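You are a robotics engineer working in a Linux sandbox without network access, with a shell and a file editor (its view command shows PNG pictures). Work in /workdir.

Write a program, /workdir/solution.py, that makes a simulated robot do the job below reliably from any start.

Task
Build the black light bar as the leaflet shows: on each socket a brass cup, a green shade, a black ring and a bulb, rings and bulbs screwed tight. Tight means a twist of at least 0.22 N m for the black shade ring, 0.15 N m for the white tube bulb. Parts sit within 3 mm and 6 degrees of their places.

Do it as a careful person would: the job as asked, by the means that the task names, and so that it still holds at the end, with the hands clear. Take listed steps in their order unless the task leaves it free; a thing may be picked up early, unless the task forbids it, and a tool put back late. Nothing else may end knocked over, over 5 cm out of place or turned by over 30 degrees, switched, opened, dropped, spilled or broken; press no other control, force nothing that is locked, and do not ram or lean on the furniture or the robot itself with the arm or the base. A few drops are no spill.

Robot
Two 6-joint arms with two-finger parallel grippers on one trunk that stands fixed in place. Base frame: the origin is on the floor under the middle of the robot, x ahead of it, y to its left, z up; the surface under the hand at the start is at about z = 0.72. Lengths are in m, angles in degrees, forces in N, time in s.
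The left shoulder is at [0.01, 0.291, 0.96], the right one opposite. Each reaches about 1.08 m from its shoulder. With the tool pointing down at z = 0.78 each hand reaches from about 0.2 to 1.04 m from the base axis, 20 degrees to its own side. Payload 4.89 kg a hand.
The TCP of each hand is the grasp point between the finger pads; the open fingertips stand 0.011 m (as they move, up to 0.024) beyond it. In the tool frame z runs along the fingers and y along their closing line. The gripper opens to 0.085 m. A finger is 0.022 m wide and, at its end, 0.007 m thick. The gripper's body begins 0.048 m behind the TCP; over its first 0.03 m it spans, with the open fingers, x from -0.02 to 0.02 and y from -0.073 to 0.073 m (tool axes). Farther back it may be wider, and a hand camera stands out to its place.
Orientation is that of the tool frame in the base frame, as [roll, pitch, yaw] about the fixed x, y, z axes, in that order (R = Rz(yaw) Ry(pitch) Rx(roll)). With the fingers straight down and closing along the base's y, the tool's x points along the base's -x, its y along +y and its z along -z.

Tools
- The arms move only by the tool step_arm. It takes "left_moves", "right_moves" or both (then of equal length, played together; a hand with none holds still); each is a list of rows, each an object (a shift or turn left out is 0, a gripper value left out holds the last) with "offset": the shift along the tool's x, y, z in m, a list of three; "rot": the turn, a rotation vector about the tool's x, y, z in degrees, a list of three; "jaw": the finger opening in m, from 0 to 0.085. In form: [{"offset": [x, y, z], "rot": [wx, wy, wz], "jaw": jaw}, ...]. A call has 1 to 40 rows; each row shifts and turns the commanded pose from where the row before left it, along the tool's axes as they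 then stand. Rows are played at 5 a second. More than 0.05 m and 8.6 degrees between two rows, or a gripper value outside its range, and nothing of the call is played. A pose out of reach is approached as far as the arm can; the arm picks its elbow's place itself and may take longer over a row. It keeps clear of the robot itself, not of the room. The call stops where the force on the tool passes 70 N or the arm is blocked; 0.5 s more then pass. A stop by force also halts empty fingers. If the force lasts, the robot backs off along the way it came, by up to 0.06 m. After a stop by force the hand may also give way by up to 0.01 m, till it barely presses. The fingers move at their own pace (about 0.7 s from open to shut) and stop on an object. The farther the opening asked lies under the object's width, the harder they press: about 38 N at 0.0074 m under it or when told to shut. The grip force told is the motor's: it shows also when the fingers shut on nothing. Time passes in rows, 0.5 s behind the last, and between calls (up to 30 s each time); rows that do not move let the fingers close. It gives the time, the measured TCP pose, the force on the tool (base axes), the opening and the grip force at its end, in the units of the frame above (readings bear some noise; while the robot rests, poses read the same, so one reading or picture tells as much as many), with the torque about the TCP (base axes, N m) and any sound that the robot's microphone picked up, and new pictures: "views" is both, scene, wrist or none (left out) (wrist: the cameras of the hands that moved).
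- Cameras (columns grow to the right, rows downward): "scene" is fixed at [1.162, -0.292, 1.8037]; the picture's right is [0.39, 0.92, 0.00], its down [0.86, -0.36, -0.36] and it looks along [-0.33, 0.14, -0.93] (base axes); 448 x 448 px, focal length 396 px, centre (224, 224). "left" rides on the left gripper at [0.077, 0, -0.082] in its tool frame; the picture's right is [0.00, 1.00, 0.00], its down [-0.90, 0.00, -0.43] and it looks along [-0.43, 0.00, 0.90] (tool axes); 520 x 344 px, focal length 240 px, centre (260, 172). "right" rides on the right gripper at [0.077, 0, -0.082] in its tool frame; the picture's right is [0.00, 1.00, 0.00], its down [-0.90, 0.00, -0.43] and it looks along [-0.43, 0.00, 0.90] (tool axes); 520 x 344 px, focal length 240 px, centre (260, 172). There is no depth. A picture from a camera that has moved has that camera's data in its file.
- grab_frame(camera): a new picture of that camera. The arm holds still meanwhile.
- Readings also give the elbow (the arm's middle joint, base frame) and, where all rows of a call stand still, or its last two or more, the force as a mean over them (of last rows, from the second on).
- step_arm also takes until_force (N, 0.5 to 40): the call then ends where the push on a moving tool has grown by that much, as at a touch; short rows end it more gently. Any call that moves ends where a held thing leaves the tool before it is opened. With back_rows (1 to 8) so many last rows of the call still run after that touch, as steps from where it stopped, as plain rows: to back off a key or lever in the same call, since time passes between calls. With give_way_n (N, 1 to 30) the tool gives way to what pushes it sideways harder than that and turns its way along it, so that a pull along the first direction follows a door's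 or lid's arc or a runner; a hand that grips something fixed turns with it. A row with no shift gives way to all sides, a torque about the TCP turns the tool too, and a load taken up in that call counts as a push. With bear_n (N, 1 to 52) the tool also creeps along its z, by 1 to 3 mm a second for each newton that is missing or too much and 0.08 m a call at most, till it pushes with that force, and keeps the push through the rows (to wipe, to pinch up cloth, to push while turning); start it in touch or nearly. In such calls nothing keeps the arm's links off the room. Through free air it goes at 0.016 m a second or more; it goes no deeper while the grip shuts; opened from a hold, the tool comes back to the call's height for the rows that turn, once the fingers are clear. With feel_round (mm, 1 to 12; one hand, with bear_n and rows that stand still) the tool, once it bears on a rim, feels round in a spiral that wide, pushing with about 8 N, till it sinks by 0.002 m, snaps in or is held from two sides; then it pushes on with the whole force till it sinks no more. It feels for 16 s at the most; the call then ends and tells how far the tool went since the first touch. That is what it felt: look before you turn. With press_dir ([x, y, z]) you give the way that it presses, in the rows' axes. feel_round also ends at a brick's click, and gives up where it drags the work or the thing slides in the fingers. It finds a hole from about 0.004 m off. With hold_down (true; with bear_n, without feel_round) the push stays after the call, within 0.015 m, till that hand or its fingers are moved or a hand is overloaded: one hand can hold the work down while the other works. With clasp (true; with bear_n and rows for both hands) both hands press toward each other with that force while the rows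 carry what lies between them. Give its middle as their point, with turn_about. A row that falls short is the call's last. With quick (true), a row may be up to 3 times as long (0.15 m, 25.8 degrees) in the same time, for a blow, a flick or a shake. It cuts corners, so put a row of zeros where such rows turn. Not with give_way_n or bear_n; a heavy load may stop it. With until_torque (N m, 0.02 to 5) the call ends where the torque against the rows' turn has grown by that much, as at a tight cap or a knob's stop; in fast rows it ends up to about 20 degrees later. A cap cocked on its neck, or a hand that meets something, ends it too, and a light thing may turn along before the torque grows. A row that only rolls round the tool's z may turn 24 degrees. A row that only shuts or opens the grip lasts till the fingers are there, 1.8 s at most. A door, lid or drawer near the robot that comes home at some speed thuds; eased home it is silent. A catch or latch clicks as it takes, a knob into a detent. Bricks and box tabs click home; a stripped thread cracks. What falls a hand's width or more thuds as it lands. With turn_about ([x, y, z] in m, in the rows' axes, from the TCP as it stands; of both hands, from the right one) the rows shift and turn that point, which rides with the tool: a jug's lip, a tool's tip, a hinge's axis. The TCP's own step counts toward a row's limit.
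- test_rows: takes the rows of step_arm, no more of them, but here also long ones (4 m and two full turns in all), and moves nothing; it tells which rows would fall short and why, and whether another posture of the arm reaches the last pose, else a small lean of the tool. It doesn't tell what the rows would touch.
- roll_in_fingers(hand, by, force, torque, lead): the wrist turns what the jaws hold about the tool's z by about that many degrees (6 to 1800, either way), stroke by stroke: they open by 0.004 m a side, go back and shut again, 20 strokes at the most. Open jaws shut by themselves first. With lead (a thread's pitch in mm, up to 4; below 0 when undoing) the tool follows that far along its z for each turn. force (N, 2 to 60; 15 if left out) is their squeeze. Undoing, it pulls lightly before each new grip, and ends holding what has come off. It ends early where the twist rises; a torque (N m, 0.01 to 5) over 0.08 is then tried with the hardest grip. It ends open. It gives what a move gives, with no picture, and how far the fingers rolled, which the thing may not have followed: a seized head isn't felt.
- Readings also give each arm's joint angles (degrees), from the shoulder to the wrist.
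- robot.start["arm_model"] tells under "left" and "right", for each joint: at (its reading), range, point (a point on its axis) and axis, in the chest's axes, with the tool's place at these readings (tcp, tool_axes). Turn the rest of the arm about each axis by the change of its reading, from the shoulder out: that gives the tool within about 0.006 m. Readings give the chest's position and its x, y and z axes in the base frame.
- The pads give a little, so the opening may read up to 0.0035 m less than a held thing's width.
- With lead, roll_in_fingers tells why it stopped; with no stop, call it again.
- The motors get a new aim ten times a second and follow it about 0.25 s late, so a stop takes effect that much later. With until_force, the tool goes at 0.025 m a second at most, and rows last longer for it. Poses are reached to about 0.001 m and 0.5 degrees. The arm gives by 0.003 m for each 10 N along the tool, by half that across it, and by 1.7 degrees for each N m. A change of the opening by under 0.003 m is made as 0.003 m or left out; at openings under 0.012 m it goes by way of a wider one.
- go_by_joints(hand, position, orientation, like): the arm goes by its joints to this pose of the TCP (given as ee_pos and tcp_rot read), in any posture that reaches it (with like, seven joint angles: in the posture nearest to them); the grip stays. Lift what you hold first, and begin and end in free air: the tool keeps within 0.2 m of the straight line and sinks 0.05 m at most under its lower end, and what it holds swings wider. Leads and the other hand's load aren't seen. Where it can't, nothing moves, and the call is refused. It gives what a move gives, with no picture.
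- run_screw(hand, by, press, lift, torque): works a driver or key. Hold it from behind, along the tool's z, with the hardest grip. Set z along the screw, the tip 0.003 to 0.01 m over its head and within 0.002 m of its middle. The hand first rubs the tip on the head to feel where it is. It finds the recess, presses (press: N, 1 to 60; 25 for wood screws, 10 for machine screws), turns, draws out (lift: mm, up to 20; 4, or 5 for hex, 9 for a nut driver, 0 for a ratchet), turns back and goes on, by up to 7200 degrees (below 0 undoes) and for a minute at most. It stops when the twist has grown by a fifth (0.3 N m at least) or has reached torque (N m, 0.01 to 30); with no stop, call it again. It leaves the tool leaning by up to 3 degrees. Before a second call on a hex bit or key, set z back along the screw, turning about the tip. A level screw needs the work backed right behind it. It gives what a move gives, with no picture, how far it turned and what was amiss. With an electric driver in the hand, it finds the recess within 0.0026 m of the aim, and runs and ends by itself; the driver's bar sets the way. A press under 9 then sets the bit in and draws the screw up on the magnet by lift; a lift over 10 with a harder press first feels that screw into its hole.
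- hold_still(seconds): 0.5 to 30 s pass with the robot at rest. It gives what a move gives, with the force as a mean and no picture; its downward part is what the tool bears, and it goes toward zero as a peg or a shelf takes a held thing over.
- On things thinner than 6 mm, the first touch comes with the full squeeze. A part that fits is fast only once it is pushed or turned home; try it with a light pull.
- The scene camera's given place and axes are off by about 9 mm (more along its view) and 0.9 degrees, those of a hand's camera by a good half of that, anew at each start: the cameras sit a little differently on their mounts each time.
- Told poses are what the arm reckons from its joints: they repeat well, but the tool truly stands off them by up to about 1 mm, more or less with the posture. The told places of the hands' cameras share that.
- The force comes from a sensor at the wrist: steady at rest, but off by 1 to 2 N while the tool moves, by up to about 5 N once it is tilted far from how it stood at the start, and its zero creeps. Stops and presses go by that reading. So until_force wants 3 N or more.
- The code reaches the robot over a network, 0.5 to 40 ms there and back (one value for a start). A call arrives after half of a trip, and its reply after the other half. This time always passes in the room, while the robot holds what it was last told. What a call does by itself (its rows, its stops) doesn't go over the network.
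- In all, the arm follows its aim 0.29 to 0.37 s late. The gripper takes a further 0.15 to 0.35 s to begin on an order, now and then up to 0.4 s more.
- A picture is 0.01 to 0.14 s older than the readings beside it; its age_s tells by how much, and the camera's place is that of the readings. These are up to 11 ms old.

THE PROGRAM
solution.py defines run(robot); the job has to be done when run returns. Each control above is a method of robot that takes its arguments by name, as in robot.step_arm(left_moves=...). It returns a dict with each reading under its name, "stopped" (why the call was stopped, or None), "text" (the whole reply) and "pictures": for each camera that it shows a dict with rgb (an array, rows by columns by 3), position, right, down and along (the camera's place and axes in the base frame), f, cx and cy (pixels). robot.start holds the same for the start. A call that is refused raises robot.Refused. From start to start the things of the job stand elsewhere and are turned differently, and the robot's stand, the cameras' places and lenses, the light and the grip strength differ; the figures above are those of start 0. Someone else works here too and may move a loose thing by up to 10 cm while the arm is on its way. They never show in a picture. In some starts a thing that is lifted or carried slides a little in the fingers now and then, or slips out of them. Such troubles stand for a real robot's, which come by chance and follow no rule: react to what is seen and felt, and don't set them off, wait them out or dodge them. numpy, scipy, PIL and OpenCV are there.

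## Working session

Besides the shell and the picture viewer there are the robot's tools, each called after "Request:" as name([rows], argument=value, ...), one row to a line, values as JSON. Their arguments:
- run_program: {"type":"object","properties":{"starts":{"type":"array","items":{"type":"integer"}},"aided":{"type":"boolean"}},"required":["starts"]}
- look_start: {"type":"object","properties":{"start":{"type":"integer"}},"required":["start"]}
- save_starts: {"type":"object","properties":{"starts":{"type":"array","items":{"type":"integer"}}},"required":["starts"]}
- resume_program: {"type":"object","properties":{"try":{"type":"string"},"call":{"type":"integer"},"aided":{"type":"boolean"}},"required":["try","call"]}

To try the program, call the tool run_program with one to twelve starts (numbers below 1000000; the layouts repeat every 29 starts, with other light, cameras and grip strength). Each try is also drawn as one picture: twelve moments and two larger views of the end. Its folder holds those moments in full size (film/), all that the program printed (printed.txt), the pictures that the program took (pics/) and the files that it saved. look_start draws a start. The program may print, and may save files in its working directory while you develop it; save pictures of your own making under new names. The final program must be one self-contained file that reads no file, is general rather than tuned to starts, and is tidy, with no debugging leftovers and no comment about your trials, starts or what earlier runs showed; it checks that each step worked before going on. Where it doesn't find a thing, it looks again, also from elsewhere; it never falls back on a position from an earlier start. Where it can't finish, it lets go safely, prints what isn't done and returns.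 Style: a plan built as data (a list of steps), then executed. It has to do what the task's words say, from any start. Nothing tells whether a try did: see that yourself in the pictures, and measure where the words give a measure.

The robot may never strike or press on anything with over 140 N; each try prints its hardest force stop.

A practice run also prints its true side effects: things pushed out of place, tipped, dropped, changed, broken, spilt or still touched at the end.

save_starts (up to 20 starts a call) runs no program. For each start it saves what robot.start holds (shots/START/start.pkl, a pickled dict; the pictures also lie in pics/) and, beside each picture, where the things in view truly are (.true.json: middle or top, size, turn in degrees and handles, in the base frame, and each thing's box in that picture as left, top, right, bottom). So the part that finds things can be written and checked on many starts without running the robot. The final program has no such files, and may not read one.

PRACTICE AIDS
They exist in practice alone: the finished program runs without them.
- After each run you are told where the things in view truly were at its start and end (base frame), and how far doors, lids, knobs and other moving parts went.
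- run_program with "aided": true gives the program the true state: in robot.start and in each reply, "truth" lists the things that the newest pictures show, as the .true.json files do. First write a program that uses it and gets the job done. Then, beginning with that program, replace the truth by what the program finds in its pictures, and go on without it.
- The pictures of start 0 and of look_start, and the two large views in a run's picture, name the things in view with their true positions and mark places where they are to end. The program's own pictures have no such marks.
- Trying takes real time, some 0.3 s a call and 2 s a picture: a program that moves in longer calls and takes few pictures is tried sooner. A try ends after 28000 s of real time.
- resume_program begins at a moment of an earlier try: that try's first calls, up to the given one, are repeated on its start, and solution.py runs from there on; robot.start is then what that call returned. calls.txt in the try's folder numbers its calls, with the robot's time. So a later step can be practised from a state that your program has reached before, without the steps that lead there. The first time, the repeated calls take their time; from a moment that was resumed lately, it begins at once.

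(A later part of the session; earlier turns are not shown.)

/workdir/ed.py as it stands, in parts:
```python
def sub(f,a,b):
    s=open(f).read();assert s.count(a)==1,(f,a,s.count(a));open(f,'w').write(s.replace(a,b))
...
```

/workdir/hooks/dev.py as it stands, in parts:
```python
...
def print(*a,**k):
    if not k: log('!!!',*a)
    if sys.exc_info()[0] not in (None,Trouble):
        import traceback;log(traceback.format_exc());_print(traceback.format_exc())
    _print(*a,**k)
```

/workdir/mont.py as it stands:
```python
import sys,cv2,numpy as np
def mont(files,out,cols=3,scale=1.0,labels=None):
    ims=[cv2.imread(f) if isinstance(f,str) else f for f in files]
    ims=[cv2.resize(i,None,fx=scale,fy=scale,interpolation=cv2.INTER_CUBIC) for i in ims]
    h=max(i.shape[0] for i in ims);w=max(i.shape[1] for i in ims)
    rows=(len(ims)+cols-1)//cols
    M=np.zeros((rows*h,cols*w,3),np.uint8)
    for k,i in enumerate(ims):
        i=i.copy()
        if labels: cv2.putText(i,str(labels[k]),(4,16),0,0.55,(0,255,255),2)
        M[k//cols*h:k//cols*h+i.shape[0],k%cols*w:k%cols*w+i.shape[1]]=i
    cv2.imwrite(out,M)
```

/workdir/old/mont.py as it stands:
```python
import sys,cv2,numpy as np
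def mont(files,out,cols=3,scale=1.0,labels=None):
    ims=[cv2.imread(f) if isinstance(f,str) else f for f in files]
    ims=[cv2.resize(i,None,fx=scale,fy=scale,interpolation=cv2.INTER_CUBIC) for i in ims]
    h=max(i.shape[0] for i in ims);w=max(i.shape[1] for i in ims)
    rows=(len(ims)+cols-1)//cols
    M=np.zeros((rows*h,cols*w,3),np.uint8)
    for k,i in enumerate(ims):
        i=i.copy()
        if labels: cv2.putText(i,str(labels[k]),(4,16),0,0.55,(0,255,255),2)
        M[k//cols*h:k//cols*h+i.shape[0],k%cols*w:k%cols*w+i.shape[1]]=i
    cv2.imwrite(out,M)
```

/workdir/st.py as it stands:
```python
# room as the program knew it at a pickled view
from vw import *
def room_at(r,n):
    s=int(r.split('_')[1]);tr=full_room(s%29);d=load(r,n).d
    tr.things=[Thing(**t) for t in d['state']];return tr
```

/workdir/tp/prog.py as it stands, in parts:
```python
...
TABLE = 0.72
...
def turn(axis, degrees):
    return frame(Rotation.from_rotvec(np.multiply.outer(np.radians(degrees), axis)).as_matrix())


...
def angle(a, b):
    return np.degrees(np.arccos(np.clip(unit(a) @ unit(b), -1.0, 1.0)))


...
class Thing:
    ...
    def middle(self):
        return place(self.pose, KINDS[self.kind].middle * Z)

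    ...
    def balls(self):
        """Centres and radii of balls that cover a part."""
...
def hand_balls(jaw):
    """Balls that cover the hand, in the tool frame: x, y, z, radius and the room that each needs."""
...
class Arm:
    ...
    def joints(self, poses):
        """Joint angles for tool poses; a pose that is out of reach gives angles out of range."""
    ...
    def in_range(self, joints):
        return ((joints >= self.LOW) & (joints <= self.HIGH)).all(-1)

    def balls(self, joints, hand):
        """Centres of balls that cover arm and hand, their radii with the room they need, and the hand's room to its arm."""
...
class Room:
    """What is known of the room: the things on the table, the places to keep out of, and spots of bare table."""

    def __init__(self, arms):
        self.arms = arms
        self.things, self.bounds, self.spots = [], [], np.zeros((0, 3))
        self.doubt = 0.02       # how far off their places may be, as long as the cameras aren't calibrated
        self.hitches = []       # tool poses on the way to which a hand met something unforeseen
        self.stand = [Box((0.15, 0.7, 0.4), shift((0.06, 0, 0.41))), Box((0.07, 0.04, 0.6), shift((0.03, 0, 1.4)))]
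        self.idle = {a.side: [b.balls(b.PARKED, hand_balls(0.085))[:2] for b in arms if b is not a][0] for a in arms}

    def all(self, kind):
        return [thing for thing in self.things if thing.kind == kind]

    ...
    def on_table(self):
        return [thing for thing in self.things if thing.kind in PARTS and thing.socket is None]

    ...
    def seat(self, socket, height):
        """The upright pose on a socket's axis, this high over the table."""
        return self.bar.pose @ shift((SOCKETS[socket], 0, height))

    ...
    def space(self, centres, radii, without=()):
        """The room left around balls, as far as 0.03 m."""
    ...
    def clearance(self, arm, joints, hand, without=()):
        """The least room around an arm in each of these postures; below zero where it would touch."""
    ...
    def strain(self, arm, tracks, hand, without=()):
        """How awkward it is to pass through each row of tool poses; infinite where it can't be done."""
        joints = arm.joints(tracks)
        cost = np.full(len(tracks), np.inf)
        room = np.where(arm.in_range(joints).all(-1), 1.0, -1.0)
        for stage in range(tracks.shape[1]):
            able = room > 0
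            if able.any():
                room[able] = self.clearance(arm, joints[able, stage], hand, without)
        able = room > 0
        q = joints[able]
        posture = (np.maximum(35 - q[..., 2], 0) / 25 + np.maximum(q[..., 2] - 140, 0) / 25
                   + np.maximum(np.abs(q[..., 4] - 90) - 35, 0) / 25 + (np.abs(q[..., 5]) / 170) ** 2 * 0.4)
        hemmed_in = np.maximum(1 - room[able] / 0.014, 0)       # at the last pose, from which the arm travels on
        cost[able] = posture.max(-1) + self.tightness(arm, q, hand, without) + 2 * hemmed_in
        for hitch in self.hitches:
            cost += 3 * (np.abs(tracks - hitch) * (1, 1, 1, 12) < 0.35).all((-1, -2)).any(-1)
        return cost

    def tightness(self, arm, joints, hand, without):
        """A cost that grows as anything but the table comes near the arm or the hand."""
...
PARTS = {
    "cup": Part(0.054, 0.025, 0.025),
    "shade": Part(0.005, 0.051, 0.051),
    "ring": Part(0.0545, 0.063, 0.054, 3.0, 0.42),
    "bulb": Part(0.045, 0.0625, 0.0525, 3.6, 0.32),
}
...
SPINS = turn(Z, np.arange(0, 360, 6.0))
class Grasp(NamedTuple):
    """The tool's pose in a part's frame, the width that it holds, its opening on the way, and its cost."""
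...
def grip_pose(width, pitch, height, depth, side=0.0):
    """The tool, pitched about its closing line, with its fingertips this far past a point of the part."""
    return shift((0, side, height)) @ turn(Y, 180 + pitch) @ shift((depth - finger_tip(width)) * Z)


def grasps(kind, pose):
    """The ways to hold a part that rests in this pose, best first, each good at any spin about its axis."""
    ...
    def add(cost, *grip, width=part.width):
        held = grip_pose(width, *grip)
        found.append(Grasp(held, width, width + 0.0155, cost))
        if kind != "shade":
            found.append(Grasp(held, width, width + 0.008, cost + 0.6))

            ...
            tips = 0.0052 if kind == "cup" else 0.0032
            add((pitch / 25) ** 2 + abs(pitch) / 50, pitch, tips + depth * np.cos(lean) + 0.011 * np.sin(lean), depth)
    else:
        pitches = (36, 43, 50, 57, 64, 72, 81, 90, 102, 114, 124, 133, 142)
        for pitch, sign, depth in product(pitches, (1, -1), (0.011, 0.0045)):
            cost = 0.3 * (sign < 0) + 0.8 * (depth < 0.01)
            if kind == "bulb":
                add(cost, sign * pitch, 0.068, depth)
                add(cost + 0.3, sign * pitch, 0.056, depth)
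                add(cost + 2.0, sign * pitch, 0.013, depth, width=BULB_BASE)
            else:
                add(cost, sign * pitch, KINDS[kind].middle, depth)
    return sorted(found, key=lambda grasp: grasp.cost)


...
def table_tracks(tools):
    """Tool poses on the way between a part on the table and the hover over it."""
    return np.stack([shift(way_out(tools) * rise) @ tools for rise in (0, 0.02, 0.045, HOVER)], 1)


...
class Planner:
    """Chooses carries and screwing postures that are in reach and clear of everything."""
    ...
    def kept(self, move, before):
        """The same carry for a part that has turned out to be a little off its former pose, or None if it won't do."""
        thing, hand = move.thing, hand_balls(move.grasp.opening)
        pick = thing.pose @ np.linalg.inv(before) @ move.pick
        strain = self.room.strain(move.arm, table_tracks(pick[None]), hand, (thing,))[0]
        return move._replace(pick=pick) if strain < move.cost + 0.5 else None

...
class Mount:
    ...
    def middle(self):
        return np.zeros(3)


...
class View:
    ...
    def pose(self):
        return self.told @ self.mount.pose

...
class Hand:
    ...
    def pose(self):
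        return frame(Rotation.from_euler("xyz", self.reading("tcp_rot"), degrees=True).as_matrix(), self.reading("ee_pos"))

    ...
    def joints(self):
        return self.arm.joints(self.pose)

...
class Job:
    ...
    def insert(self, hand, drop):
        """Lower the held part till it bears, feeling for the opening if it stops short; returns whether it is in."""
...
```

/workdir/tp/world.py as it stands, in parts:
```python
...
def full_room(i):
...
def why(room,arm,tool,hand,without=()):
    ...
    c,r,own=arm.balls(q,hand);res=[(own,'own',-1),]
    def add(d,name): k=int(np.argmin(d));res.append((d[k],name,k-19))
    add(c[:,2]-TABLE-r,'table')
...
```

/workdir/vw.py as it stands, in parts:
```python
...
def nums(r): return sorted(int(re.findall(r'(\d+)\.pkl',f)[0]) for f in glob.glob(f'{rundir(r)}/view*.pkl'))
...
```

```bash
cd /workdir && OMP_NUM_THREADS=1 python3 - <<'EOF'
from st import *
r='38_58'
room=room_at(r,102);P=Planner(room)
b=max(room.all('bulb'),key=lambda t:t.middle[0]);print(b.middle,b.axis,[a.base for a in room.arms])
for arm in room.arms:
    for g in grasps('bulb',b.pose):
        if g.opening>g.width+.01 or g.cost>2.9: continue
        tools=b.pose@SPINS@g.pose
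        ok=(tools[:,2,2]<-.5)&(np.abs(tools[:,2,1])<.62)
        tr=table_tracks(tools[ok]);q=arm.joints(tr);inr=arm.in_range(q).all(-1)
        if not inr.any(): continue
        cl=room.clearance(arm,q[inr],hand_balls(g.opening),(b,));k=cl.min(1).argmax();st=cl[k].argmin()
        t=tr[inr][k,st]
        if cl[k].min()>-.012: print(arm.side,f'g{g.cost:.1f} w{g.width} h{g.pose[2,3]:.3f} pitch {angle(t[:3,2],-Z):.0f} cz {t[2,1]:.2f} st{st}',why(room,arm,t,hand_balls(g.opening),(b,)))
EOF
python3 vw.py 38_58 $(python3 -c "
from vw import *
print(*nums('38_58')[-8:-2])") raw
```

```text
[ 1.0103 -0.0391  0.742 ] [-0.876  -0.4795 -0.0523] [array([0.06  , 0.4201, 0.96  ]), array([ 0.06  , -0.4199,  0.96  ])]
left g0.6 w0.045 h0.071 pitch 36 cz -0.50 st0 [ 18.  88.  16. 140.  86.  52.] table:6:-6.7 bar:11:-6.5 cup:12:-0.2
left g0.6 w0.045 h0.070 pitch 38 cz -0.59 st0 [ 15.  88.  16. 138.  74.  51.] table:6:-8.1 bar:14:-7.4 cup:12:-0.7
left g0.9 w0.045 h0.074 pitch 43 cz 0.41 st0 [  23.   92.   10.  143.  104. -127.] bar:24:-9.2 table:15:-5.2 leaflet:-10:3.0
left g0.9 w0.045 h0.073 pitch 41 cz 0.50 st0 [  20.   87.   21.  148.   94. -126.] bar:24:-10.8 table:15:-7.2 cup:25:-2.4
left g0.9 w0.045 h0.059 pitch 41 cz -0.59 st1 [ 16.  83.  27. 150.  81.  53.] bar:14:-9.0 cup:12:-0.5 table:6:8.0
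left g0.9 w0.045 h0.071 pitch 36 cz 0.50 st0 [  18.   88.   16.  140.   86. -128.] table:15:-6.7 bar:24:-6.5 cup:25:-0.2
left g0.9 w0.045 h0.070 pitch 38 cz 0.59 st0 [  15.   88.   16.  138.   74. -129.] table:15:-8.1 bar:27:-7.4 cup:25:-0.7
left g1.2 w0.045 h0.063 pitch 51 cz 0.50 st0 [  23.   95.   10.  153.  107. -126.] shade:-4:-10.8 bar:24:-8.9 table:15:-7.1
left g1.2 w0.045 h0.062 pitch 46 cz 0.50 st0 [  21.   91.   15.  151.  100. -126.] table:15:-6.9 bar:24:-5.5 cup:27:-0.5
left g1.2 w0.045 h0.061 pitch 41 cz 0.50 st0 [  19.   90.   15.  145.   93. -127.] table:15:-6.6 bar:27:-3.9 cup:25:1.2
left g1.2 w0.045 h0.059 pitch 41 cz 0.59 st1 [  16.   83.   27.  150.   81. -127.] bar:27:-9.0 cup:25:-0.5 table:15:8.0
left g1.4 w0.045 h0.076 pitch 41 cz -0.50 st0 [ 20.  85.  24. 150.  94.  54.] bar:34:-11.0 cup:34:-7.7 cup:12:-3.9
left g1.4 w0.045 h0.073 pitch 36 cz -0.50 st0 [ 18.  85.  20. 141.  86.  52.] bar:14:-5.8 table:6:-1.5 cup:12:-1.5
left g1.4 w0.045 h0.071 pitch 38 cz -0.59 st0 [ 15.  86.  20. 140.  74.  51.] bar:14:-9.0 table:6:-3.0 cup:12:-2.7
left g1.7 w0.045 h0.077 pitch 43 cz 0.41 st0 [  23.   89.   16.  145.  104. -127.] bar:24:-4.8 table:15:-0.4 cup:25:3.1
left g1.7 w0.045 h0.064 pitch 41 cz -0.50 st0 [ 19.  87.  19. 147.  93.  53.] bar:34:-10.5 cup:34:-7.0 table:6:-1.7
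left g1.7 w0.045 h0.076 pitch 37 cz 0.41 st0 [  21.   88.   14.  139.   97. -128.] bar:24:-1.8 table:15:0.3 cup:25:3.8
left g1.7 w0.045 h0.061 pitch 36 cz -0.50 st0 [ 18.  88.  13. 138.  86.  52.] bar:14:-1.8 table:6:-0.8 cup:12:3.5
left g1.7 w0.045 h0.073 pitch 36 cz 0.50 st0 [  18.   85.   20.  141.   86. -128.] bar:27:-5.8 table:15:-1.5 cup:25:-1.5
left g1.7 w0.045 h0.059 pitch 38 cz -0.59 st0 [ 15.  89.  13. 136.  73.  50.] table:6:-2.4 bar:14:-1.3 cup:12:5.0
left g1.7 w0.045 h0.071 pitch 38 cz 0.59 st0 [  15.   86.   20.  140.   74. -129.] bar:27:-9.0 table:15:-3.0 cup:25:-2.7
left g2.0 w0.045 h0.067 pitch 51 cz 0.50 st0 [  23.   92.   16.  156.  107. -126.] bar:24:-11.2 shade:-2:-6.9 table:15:-3.1
left g2.0 w0.045 h0.065 pitch 46 cz 0.50 st0 [  21.   88.   20.  153.  100. -126.] bar:24:-6.8 cup:25:-2.6 table:15:-2.4
left g2.0 w0.045 h0.064 pitch 41 cz 0.50 st0 [  19.   87.   19.  147.   93. -127.] bar:27:-5.6 table:15:-1.7 cup:25:-0.5
left g2.0 w0.045 h0.061 pitch 36 cz 0.50 st0 [  18.   88.   13.  138.   86. -128.] bar:27:-1.8 table:15:-0.8 cup:25:3.5
left g2.0 w0.045 h0.059 pitch 38 cz 0.59 st0 [  15.   89.   13.  136.   73. -130.] table:15:-2.4 bar:27:-1.3 cup:25:5.0
right g0.9 w0.045 h0.074 pitch 40 cz 0.31 st0 [ 16.  78.  39. 156.  97. 160.] bar:32:-9.4 leaflet:-14:-5.7 table:15:-2.6
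right g0.9 w0.045 h0.073 pitch 31 cz 0.21 st0 [ 15.  79.  31. 141.  94. 163.] leaflet:-13:-11.7 bar:32:-0.3 table:15:0.5
right g1.7 w0.045 h0.077 pitch 40 cz 0.31 st0 [ 16.  77.  41. 157.  97. 160.] bar:32:-7.2 leaflet:-12:-0.6 table:15:2.3
right g1.7 w0.045 h0.076 pitch 30 cz 0.10 st0 [ 14.  77.  33. 140.  88. 164.] leaflet:-13:-2.5 bar:32:1.1 table:15:9.1
right g2.0 w0.045 h0.065 pitch 36 cz 0.10 st0 [ 13.  78.  36. 150.  86. 164.] bar:32:-7.3 leaflet:-13:-6.8 table:15:8.9
```

View /workdir/v/a.png

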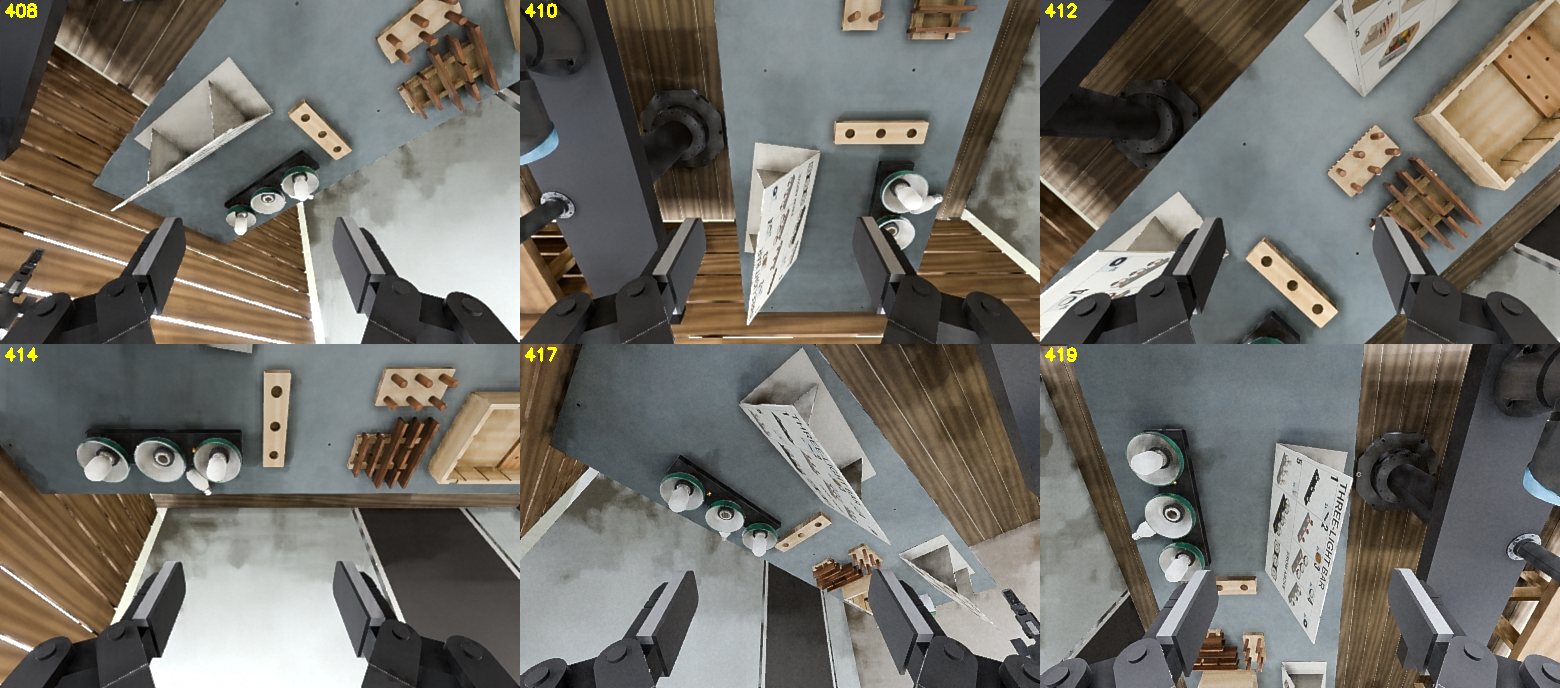

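```bash
cd /workdir && cat > marg.py <<'EOF'
from world import *
import sys
def best(room,b,gs,spins=SPINS):
    out=(-1,None)
    for arm in room.arms:
        for g in gs:
            tools=b.pose@spins@g.pose
            ok=(tools[:,2,2]<-.5)&(np.abs(tools[:,2,1])<.62)
            if not ok.any(): continue
            tr=table_tracks(tools[ok]);q=arm.joints(tr);inr=arm.in_range(q).all(-1)
            if not inr.any(): continue
            q=q[inr];c,r,own=arm.balls(q,hand_balls(g.opening))
            # ignore the fingertips' nearness to the table when positive
            sp=room.space(c,r,(b,));tb=c[...,2]-TABLE-r;sp=np.where((np.abs(sp-tb)<1e-9)&(tb>0)&(r<.02),.03,sp)
            cl=np.minimum(sp.min(-1),own);k=cl.min(1).argmax();st=cl[k].argmin()
            if cl[k].min()>out[0]: out=(cl[k].min(),f'{arm.side} g{g.cost:.1f} pitch {angle(tr[inr][k,st][:3,2],-Z):.0f} st{st} '+why(room,arm,tr[inr][k,st],hand_balls(g.opening),(b,)))
            if out[0]>.006: return out
    return out
if __name__=='__main__':
  for i in map(int,sys.argv[1:]):
    room=full_room(i)
    for stage in ('start','cups','shades'):
        if stage!='start':
            k=stage[:-1]
            for s,t in enumerate(room.all(k)): t.pose=room.seat(s,PARTS[k].home);t.socket=s
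        for b in room.on_table():
            if b.kind=='shade': continue
            c,w=best(room,b,grasps(b.kind,b.pose))
            if c<.004: print(i,stage,b.kind,b.middle.round(3),f'{c*1000:.1f}',w,flush=True)
EOF
sed -i 's/res.append((d\[k\],name,k-19))/res.append((d[k],name,k-21))/' world.py; export OMP_NUM_THREADS=1; python3 marg.py $(seq 0 28) | cut -c1-190; grep '!!!' tp/tplan.txt | cut -c1-200;  grep -v '^ ' tp/tplan.txt | tail -4
```

```text
0 start bulb [ 1.011 -0.039  0.742] 0.5 left g1.4 pitch 37 st0 [  19.   90.   11.  138.   93. -134.] bar:25:0.5 table:13:0.8 leaflet:-15:28.9
0 cups bulb [ 1.011 -0.039  0.742] 0.5 left g1.4 pitch 37 st0 [  19.   90.   11.  138.   93. -134.] bar:25:0.5 table:13:0.8 cup:23:4.0
0 shades bulb [ 1.011 -0.039  0.742] -22.8 right g0.8 pitch 34 st0 [ 18.  80.  29. 141. 103. -13.] shade:12:-22.8 leaflet:-16:-22.3 shade:32:-19.8
1 shades bulb [ 0.965 -0.082  0.742] -6.0 left g3.1 pitch 36 st0 [  16.   87.   14.  134.   73. -120.] shade:30:-6.0 table:13:4.5 bulb:-4:10.3
1 shades ring [ 0.95  -0.402  0.728] 1.8 right g0.8 pitch 7 st0 [  -9.   74.   28.   98.   84. -123.] leaflet:-17:1.8 shade:10:3.5 table:4:3.5
7 start bulb [ 1.003 -0.029  0.742] 0.2 right g3.7 pitch 32 st0 [  8.  74.  38. 137.  69. -50.] bar:7:0.2 leaflet:-17:6.1 table:4:12.2
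7 cups bulb [ 1.003 -0.029  0.742] 0.2 right g3.7 pitch 32 st0 [  8.  74.  38. 137.  69. -50.] bar:7:0.2 leaflet:-17:6.1 cup:32:10.4
7 shades bulb [ 1.003 -0.029  0.742] -17.1 right g2.6 pitch 32 st1 [  8.  74.  37. 135.  69. 131.] shade:22:-17.1 bar:13:10.0 leaflet:-17:12.5
8 shades ring [ 1.003 -0.289  0.728] -10.9 right g4.3 pitch 42 st0 [-11.  81.  24. 106.  48. -88.] leaflet:-17:-10.9 shade:10:-5.0 bar:8:-1.1
10 start bulb [1.007 0.033 0.742] 2.6 left g1.7 pitch 38 st0 [  7.  86.  16. 124.  59. -71.] bar:21:2.6 table:17:6.0 block:32:11.2
10 start ring [ 1.005 -0.11   0.728] -1.7 right g2.7 pitch 35 st0 [  7.  75.  43. 150.  77. 161.] bar:25:-1.7 leaflet:-17:2.2 table:0:5.8
10 cups bulb [1.007 0.033 0.742] 2.6 left g1.7 pitch 38 st0 [  7.  86.  16. 124.  59. -71.] bar:21:2.6 table:17:6.0 cup:22:10.8
10 cups ring [ 1.005 -0.11   0.728] -1.7 right g2.7 pitch 35 st0 [  7.  75.  43. 150.  77. 161.] bar:25:-1.7 leaflet:-17:2.2 table:0:5.8
10 shades bulb [1.007 0.033 0.742] -14.9 left g1.7 pitch 27 st0 [ 14.  83.  19. 129.  88. -68.] bar:23:-14.9 shade:26:-14.7 cup:23:-1.2
10 shades ring [ 1.005 -0.11   0.728] -22.2 right g2.7 pitch 35 st0 [  4.  78.  34. 136.  64. 136.] leaflet:-17:-22.2 shade:26:-21.2 shade:31:-10.5
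22 start bulb [ 0.999 -0.197  0.742] 3.0 right g1.7 pitch 24 st0 [  1.  72.  40. 132.  77.  66.] bar:21:3.0 table:13:3.5 leaflet:-17:17.6
22 cups bulb [ 0.999 -0.197  0.742] 3.0 right g1.7 pitch 24 st0 [  1.  72.  40. 132.  77.  66.] bar:21:3.0 table:13:3.5 cup:23:14.7
22 shades bulb [ 0.999 -0.197  0.742] -12.7 right g1.7 pitch 25 st0 [   5.   71.   45.  141.   90. -110.] bar:10:-12.7 shade:26:-12.0 cup:10:0.2
25 shades bulb [ 0.96  -0.009  0.742] -6.0 left g3.1 pitch 50 st0 [  10.   83.   30.  153.   57. -163.] shade:30:-6.0 table:13:1.0 bulb:-6:13.3
28 shades bulb [ 0.951 -0.17   0.742] 0.1 right g0.8 pitch 11 st0 [  7.  72.  34. 117.  86. 126.] shade:23:0.1 shade:23:7.0 table:13:13.1
10 24s cR0.2/0>0 cR1.5/21>2 cR2.1/28>1 EARLY bL6.9/31* sR0.0/0>0 sR0.0/0>1 sL0.0/0>2 rR0.9/7>0[r0] rR1.2/14>1[r0] !!! no ring can be reached
24 9s cR0.2/0>0 cR0.4/7>2 cR2.0/28>1 sR0.0/0>0 sR0.0/0>2 sR0.0/0>1 rR0.6/0>1[r0] rR0.8/7>0[r0] rR2.1/21>2[l0]
25 18s cR0.2/0>0 cR0.2/0>1 cR0.4/7>2 EARLY bR5.3/24* sR0.0/0>1 sR0.0/0>0 sL0.0/0>2 rR0.9/7>1[r0] rR1.0/7>0[r0] rR1.7/14>2[r0]
26 8s cR0.2/0>0 cR0.2/0>2 cR1.3/21>1 sR0.0/0>0 sR0.0/0>2 sR0.0/0>1 rR0.8/7>0[r0] rR1.3/14>1[r0] rR2.0/21>2[r0]
27 10s cL0.3/0>2 cL0.3/0>1 cL0.6/7>0 sL0.0/0>2 sR0.0/0>1 sL0.0/0>0 rL0.7/0>0[l0] rL1.2/14>1[l0] rL2.0/21>2[l0]
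```

```bash
cd /workdir && cat > /tmp/m2.py <<'EOF'
import sys;sys.path.insert(0,'/workdir')
from marg import *
fine=turn(Z,np.arange(0,360,2.0))
def fg(b):
    out=[]
    if b.kind=='bulb':
        for pitch,sign,depth,(h,w) in product(range(30,146,4),(1,-1),(.008,.0045,.002),((.078,.045),(.068,.045),(.056,.045),(.013,.026))):
            out.append(Grasp(grip_pose(w,sign*pitch,h,depth),w,w+.008,h*1000+depth*100))
    else:
        for pitch,depth in product(range(-48,49,3),(.0075,.005)):
            lean=np.radians(abs(pitch))
            for tips in (.0032,.006): out.append(Grasp(grip_pose(.0545,pitch,tips+depth*np.cos(lean)+.011*np.sin(lean),depth),.0545,.0625,tips*1000+depth*100))
    return out
for i in map(int,sys.argv[1:]):
    room=full_room(i)
    for s,t in enumerate(room.all('cup')): t.pose=room.seat(s,.025);t.socket=s
    for b in room.on_table():
        if b.middle[0]>.99:
            for name,gs,sp in (('now',grasps(b.kind,b.pose),SPINS),('spin',grasps(b.kind,b.pose),fine),('fine',fg(b),fine)):
                c,w=best(room,b,gs,sp);print(i,b.kind,name,f'{c*1000:.1f}',w,flush=True)
EOF
export OMP_NUM_THREADS=1; python3 /tmp/m2.py 0 7 > o1.txt & python3 /tmp/m2.py 10 22 > o2.txt; wait; cat o1.txt o2.txt
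```

```text
0 bulb now 0.5 left g1.4 pitch 37 st0 [  19.   90.   11.  138.   93. -134.] bar:25:0.5 table:13:0.8 cup:23:4.0
0 bulb spin 1.8 left g1.7 pitch 35 st0 [  21.   90.    9.  134.   96. -134.] bar:22:1.8 table:13:2.2 cup:23:6.2
0 bulb fine 4.7 right g78.2 pitch 27 st0 [ 13.  76.  35. 137.  87. 171.] bar:30:4.7 leaflet:-17:9.8 table:13:13.2
7 bulb now 0.2 right g3.7 pitch 32 st0 [  8.  74.  38. 137.  69. -50.] bar:7:0.2 leaflet:-17:6.1 cup:32:10.4
7 bulb spin 1.0 right g3.4 pitch 31 st0 [  8.  75.  36. 134.  68. 131.] bar:19:1.0 leaflet:-17:1.2 table:13:12.9
7 bulb fine 2.0 right g13.2 pitch 26 st0 [ 10.  75.  34. 131.  76. -50.] bar:7:2.0 leaflet:-17:4.7 table:4:14.4
10 bulb now 2.6 left g1.7 pitch 38 st0 [  7.  86.  16. 124.  59. -71.] bar:21:2.6 table:17:6.0 cup:22:10.8
10 bulb spin 4.1 left g1.7 pitch 37 st0 [  7.  89.   9. 119.  58. -71.] bar:21:4.1 table:17:7.0 cup:22:11.7
10 bulb fine 5.5 left g68.2 pitch 36 st0 [  6.  89.   8. 115.  58. 108.] bar:8:5.5 table:0:9.5 cup:9:15.4
10 ring now -1.7 right g2.7 pitch 35 st0 [  7.  75.  43. 150.  77. 161.] bar:25:-1.7 leaflet:-17:2.2 table:0:5.8
10 ring spin -1.1 right g2.7 pitch 35 st0 [  8.  75.  43. 152.  80. 165.] bar:25:-1.1 leaflet:-17:3.8 table:0:5.8
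10 ring fine 3.1 right g6.5 pitch 33 st0 [  8.  75.  42. 148.  79. 163.] bar:25:3.1 leaflet:-17:4.7 table:0:6.8
22 ring now 5.4 right g3.7 pitch 42 st0 [-19.  74.  51. 165. 101.  13.] leaflet:-17:5.4 table:4:5.5 bound0:-7:11.7
22 ring spin 7.2 right g3.7 pitch 42 st0 [-19.  73.  51. 166. 100.  11.] table:4:5.5 leaflet:-17:7.2 bound0:-7:7.6
22 ring fine 7.2 right g4.0 pitch 42 st0 [-19.  73.  51. 166. 100.  11.] table:4:3.9 leaflet:-17:7.2 bound0:-7:7.6
22 bulb now 3.0 right g1.7 pitch 24 st0 [  1.  72.  40. 132.  77.  66.] bar:21:3.0 table:13:3.5 cup:23:14.7
22 bulb spin 4.2 right g1.7 pitch 22 st0 [  1.  73.  37. 129.  78.  66.] bar:21:4.2 table:13:4.5 leaflet:-17:11.1
22 bulb fine 7.5 right g78.2 pitch 25 st0 [  -1.   73.   37.  128.   73. -116.] table:4:4.7 bar:9:7.5 leaflet:-17:8.1
```

```bash
cd /workdir && cat > /tmp/e6.py <<'EOF'
from ed import *
sub(B,'''        room = np.where(arm.in_range(joints).all(-1), 1.0, -1.0)
        for stage in range(tracks.shape[1]):
            able = room > 0
            if able.any():
                room[able] = self.clearance(arm, joints[able, stage], hand, without)
        able = room > 0
''','''        room, able = np.ones(tracks.shape[:2]), arm.in_range(joints).all(-1)
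        for stage in range(tracks.shape[1]):
            if able.any():
                room[able, stage] = self.clearance(arm, joints[able, stage], hand, without)
                able &= room[:, stage] > -self.SQUEEZE
''')
sub(B,'''        hemmed_in = np.maximum(1 - room[able] / 0.014, 0)       # at the last pose, from which the arm travels on
        cost[able] = posture.max(-1) + self.tightness(arm, q, hand, without) + 2 * hemmed_in
''','''        hemmed_in = np.maximum(1 - room[able, -1] / 0.014, 0)       # at the last pose, from which the arm travels on
        squeezed = np.maximum(-room[able].min(-1) / self.SQUEEZE, 0)
        cost[able] = posture.max(-1) + self.tightness(arm, q, hand, without) + 2 * hemmed_in + 3 * squeezed
''')
sub(B,'''and spots of bare table."""

''','''and spots of bare table."""

    SQUEEZE = 0.003     # so much of the room that a ball needs may be given up, at a cost

''')
sub(C,'''                add(cost + 0.3, sign * pitch, 0.056, depth)
''','''                add(cost + 0.3, sign * pitch, 0.056, depth)
                add(cost + 0.9, sign * pitch, 0.078, depth)
''')
sub(C,'strain < move.cost + 0.5','strain < move.cost + 1')
EOF
python3 /tmp/e6.py; python3 build.py hooks/dev.py; cp prog.py world.py tp/; (cd tp; OMP_NUM_THREADS=1 nohup python3 tplan.py 0 7 10 22 8 1 25 28 > tplan2.txt 2>&1 &) ; show(){ grep -B$3 -A$4 -m1 "Trouble" runs/038_start$1/log.txt | cut -c1-250; echo; }; show 60 x 6 8; show 83 x 7 10; show 64 x 5 8; show 70 x 5 8
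```

```text
[53 190s/403]    stock bar(0.800,-0.111)0.87 leaflet(0.427,-0.113)0.84 block(0.729,0.190)0.76 shade(0.669,-0.262)0.79 shade(0.641,-0.119)0.74 shade(0.657,0.066)0.69 bulb(0.661,0.322)0.79 bulb(0.818,0.299)0.79 bulb(0.915,0.198)0.74 cup(0.910,-0.136)0.
[53 190s/403]    table [-0.5   0.18] [-0.78  0.48] [(0.9, 0.1), (1.07, 0.3), (-1.13, 2.0)] phantoms []
[53 190s/403] put on the first cup
[53 190s/415]   move cup [ 0.9102 -0.1357  0.733 ] right cost 0.4 pitch 7 open 0.070 socket 1
[56 220s/425]     refit 1 cup True 0.90 [ 0.9102 -0.1364  0.733 ] [-0.8 -1.4  0. ] tilt 0/0
[58 226s/427]     step_arm {'until_force': 7} stopped in row 13 (right hand): TOUCH [0.9091, -0.1367, 0.7618] [-179.6, 6.9, -155.9] F [-0.8, 1.2, 2.1] jaw 0.0703 {}
[58 226s/427] !!! Trouble with 'put on the first cup': the hand met something on the way down to the cup.
[79 287s/453]     bar 0.85 [ 0.7994 -0.1106  0.7566] -90.00
[79 287s/472]     refit 8 cup False 0.03 [ 0.9102 -0.1364  0.733 ] [-22.8  59.6   0. ] tilt 0/0
[79 287s/508]    stock bar(0.799,-0.111)0.85 leaflet(0.426,-0.113)0.86 block(0.729,0.189)0.76 shade(0.669,-0.262)0.79 shade(0.641,-0.119)0.76 shade(0.657,0.066)0.69 bulb(0.661,0.322)0.74 bulb(0.818,0.298)0.78 bulb(0.915,0.198)0.74 cup(0.475,-0.409)0.
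[79 287s/508]    table [-0.5   0.18] [-0.8   0.48] [(0.9, 0.1), (1.07, 0.3), (-1.13, 2.0)] phantoms []
[79 287s/517]   move cup [ 0.933  -0.1965  0.733 ] right cost 0.4 pitch 7 open 0.070 socket 1
[83 311s/526]     refit 1 cup True 0.91 [ 0.9326 -0.1973  0.733 ] [-0.4 -1.3  0. ] tilt 0/0
[86 320s/529]     grip 0.054
[89 328s/537]     hold cup 0.89 slide [-0.5042 -0.308   0.76  ] 0.2deg err [ 0.4 -0.9 -1.1] tilt 0/0

[183 659s/792]     roll_in_fingers {'hand': 'right', 'by': 1188.0000000000005, 'force': 18, 'torque': 0.42, 'lead': 3.0} the twist at the wrist rose to the torque asked for [0.8484, -0.3103, 0.8036] [179.9, -0.1, 96.3] F [0.4, 0.3, -0.1] jaw 0.0685 {
[184 672s/803]     roll_in_fingers {'hand': 'right', 'by': 300, 'force': 18, 'torque': 0.42, 'lead': 3.0} the twist at the wrist rose to the torque asked for [0.8483, -0.3104, 0.8037] [179.9, -0.1, 94.0] F [0.0, 0.6, 0.1] jaw 0.0663 {'fingers rolled'
[185 674s/803]     TIGHT ring 2 1063.0
[185 674s/803] put on the second ring
[185 674s/808]   move ring [ 0.949  -0.4077  0.728 ] right cost 1.0 pitch 7 open 0.070 socket 1
[189 688s/813]     refit 1 ring True 0.69 [ 0.9495 -0.4077  0.728 ] [-0.5  0.3  0. ] tilt 0/0
[191 694s/815]     step_arm {'until_force': 7} stopped in row 15 (right hand): TOUCH [0.9489, -0.4099, 0.7526] [179.9, 6.9, -103.7] F [0.1, 0.8, 0.8] jaw 0.0707 {}
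[191 694s/815] !!! Trouble with 'put on the second ring': the hand met something on the way down to the ring.
[214 758s/845]     bar 0.72 [ 0.85   -0.1592  0.7567] -90.27
[214 758s/849]     refit 8 ring False 0.00 [ 0.9495 -0.4077  0.728 ] [66.5  0.3  0. ] tilt 0/0
[214 758s/864]     refit 8 ring False 0.00 [ 0.8815 -0.4075  0.728 ] [-1.5  0.5  0. ] tilt 0/0
[216 778s/869]     refit 1 ring True 0.62 [ 0.8824 -0.4072  0.728 ] [-0.6  0.8 -0. ] tilt 0/0
[216 778s/870]    stock bar(0.850,-0.159)0.72 leaflet(0.480,-0.205)0.83 block(0.779,0.142)0.87 bulb(0.679,0.273)0.79 bulb(0.945,0.190)0.74 bulb(0.820,0.270)0.75 ring(0.841,-0.563)0.79 ring(0.882,-0.407)0.59
[216 778s/870]    table [-0.5   0.18] [-0.8   0.48] [(0.86, 0.1), (1.03, 0.3), (-1.18, 2.0)] phantoms []
[216 778s/873]   move ring [ 0.8824 -0.4072  0.728 ] right cost 1.3 pitch 14 open 0.070 socket 1
[219 788s/878]     refit 1 ring True 0.62 [ 0.8825 -0.4081  0.728 ] [-0.5 -0.1  0. ] tilt 0/0
[222 798s/881]     grip 0.0536
[226 810s/888]     hold ring 0.92 slide [-0.7496  0.4786  1.0751] 0.6deg err [ 1.   1.1 -0.7] tilt 0/1

[109 433s/895]     seating cup 0 0.79 0.0258 [-1.5 -0.1  0.8] tilt 1/0
[109 433s/895] put on the second cup
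[109 433s/896]   move cup [0.579  0.4486 0.733 ] left cost 0.4 pitch 7 open 0.070 socket 1
[112 440s/898]     refit 1 cup True 0.89 [0.5778 0.4488 0.733 ] [-1.2 -1.2  0. ] tilt 0/0
[112 440s/899]     refit 1 ring True 0.76 [0.5793 0.5412 0.728 ] [-1.7 -0.8 -0. ] tilt 0/0
[116 451s/901] !!! Trouble with 'put on the second cup': the fingers found 40 mm where the cup should be.
[137 511s/920]     bar 0.82 [0.4994 0.1103 0.757 ] -90.00
[137 511s/923]     refit 8 cup False 0.00 [0.5778 0.4488 0.733 ] [-66.2  41.8   0. ] tilt 0/0
[137 511s/926]    stock bar(0.499,0.110)0.82 leaflet(0.871,0.045)0.72 block(0.571,-0.188)0.85 shade(0.659,0.271)0.72 shade(0.657,-0.028)0.69 shade(0.691,0.128)0.64 bulb(0.399,0.027)0.82 bulb(0.395,-0.097)0.84 bulb(0.507,-0.298)0.76 cup(0.413,0.530)0.
[137 511s/926]    table [-0.18  0.5 ] [-0.48  0.72] [(1.13, 2.0), (-1.15, 2.0), (-0.9, 0.1), (-1.07, 0.3)] phantoms []
[137 511s/927]   move cup [0.6434 0.4083 0.733 ] left cost 0.2 pitch 0 open 0.070 socket 1
[140 525s/931]     refit 1 shade True 0.81 [0.6588 0.2713 0.742 ] [-1.2 -0.7 -0. ] tilt 0/0
[140 525s/931]     refit 1 cup True 0.87 [0.6427 0.4068 0.733 ] [-1.3 -0.2  0. ] tilt 0/0
[143 534s/934]     grip 0.054

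[136 467s/772]     insert True [-0.1689  0.5132 -1.527 ] [ 0.5 -0.2  1.1]
[139 472s/775]     seating shade 1 0.81 0.0520 [-0.6  0.4  1. ] tilt 0/0
[139 472s/775] put on the third shade
[139 472s/775]   move shade [0.6746 0.2532 0.742 ] left cost 0.0 pitch 0 open 0.021 socket 2
[143 487s/781]     refit 1 shade True 0.68 [0.6744 0.2533 0.742 ] [-1.6  0.3 -0. ] tilt 0/0
[147 497s/784] !!! Trouble with 'put on the third shade': the fingers found 0 mm where the shade should be.
[169 557s/808]     bar 0.59 [0.5001 0.1094 0.7565] -89.83
[169 557s/812]     refit 8 shade False 0.16 [0.6744 0.2533 0.742 ] [ -9.6 -51.7  -0. ] tilt 0/0
[169 557s/821]    stock bar(0.500,0.109)0.59 leaflet(0.864,0.125)0.83 block(0.570,-0.189)0.82 bulb(0.380,0.031)0.80 bulb(0.454,-0.295)0.74 bulb(0.793,-0.148)0.66 ring(0.634,0.373)0.27 ring(0.718,0.411)0.59 ring(0.434,0.506)0.72 shade(0.683,0.307)0.68
[169 557s/821]    table [-0.18  0.5 ] [-0.48  0.8 ] [(1.13, 2.0), (-0.91, 0.1), (-1.08, 0.3)] phantoms []
[169 557s/821]   move shade [0.6829 0.3067 0.742 ] left cost 0.0 pitch 0 open 0.021 socket 2
[172 574s/828]     refit 1 ring True 0.29 [0.6221 0.3834 0.728 ] [-0.9  0.4 -0. ] tilt 0/0
[172 574s/829]     refit 1 ring True 0.80 [0.7193 0.4067 0.728 ] [-1.7 -0.3 -0. ] tilt 0/0
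[172 574s/829]     refit 1 shade True 0.71 [0.6829 0.3052 0.742 ] [-1.1  0.2 -0. ] tilt 0/0
```

```bash
cd /workdir && cat tp/tplan2.txt | cut -c1-220 | tail -80; ps aux | grep tplan | head
```

```text
0 19s cR0.2/0>0 cR0.8/14>1 cR2.1/28>2 EARLY bR7.1/30* sR0.0/0>0 sR0.0/0>1 sL0.0/0>2 rR0.6/0>0[r0] rR0.9/7>1[r0] rR1.5/14>2[l3]
agent     8395  0.0  0.0   4320  2644 ?        S    05:48   0:00 grep tplan
```

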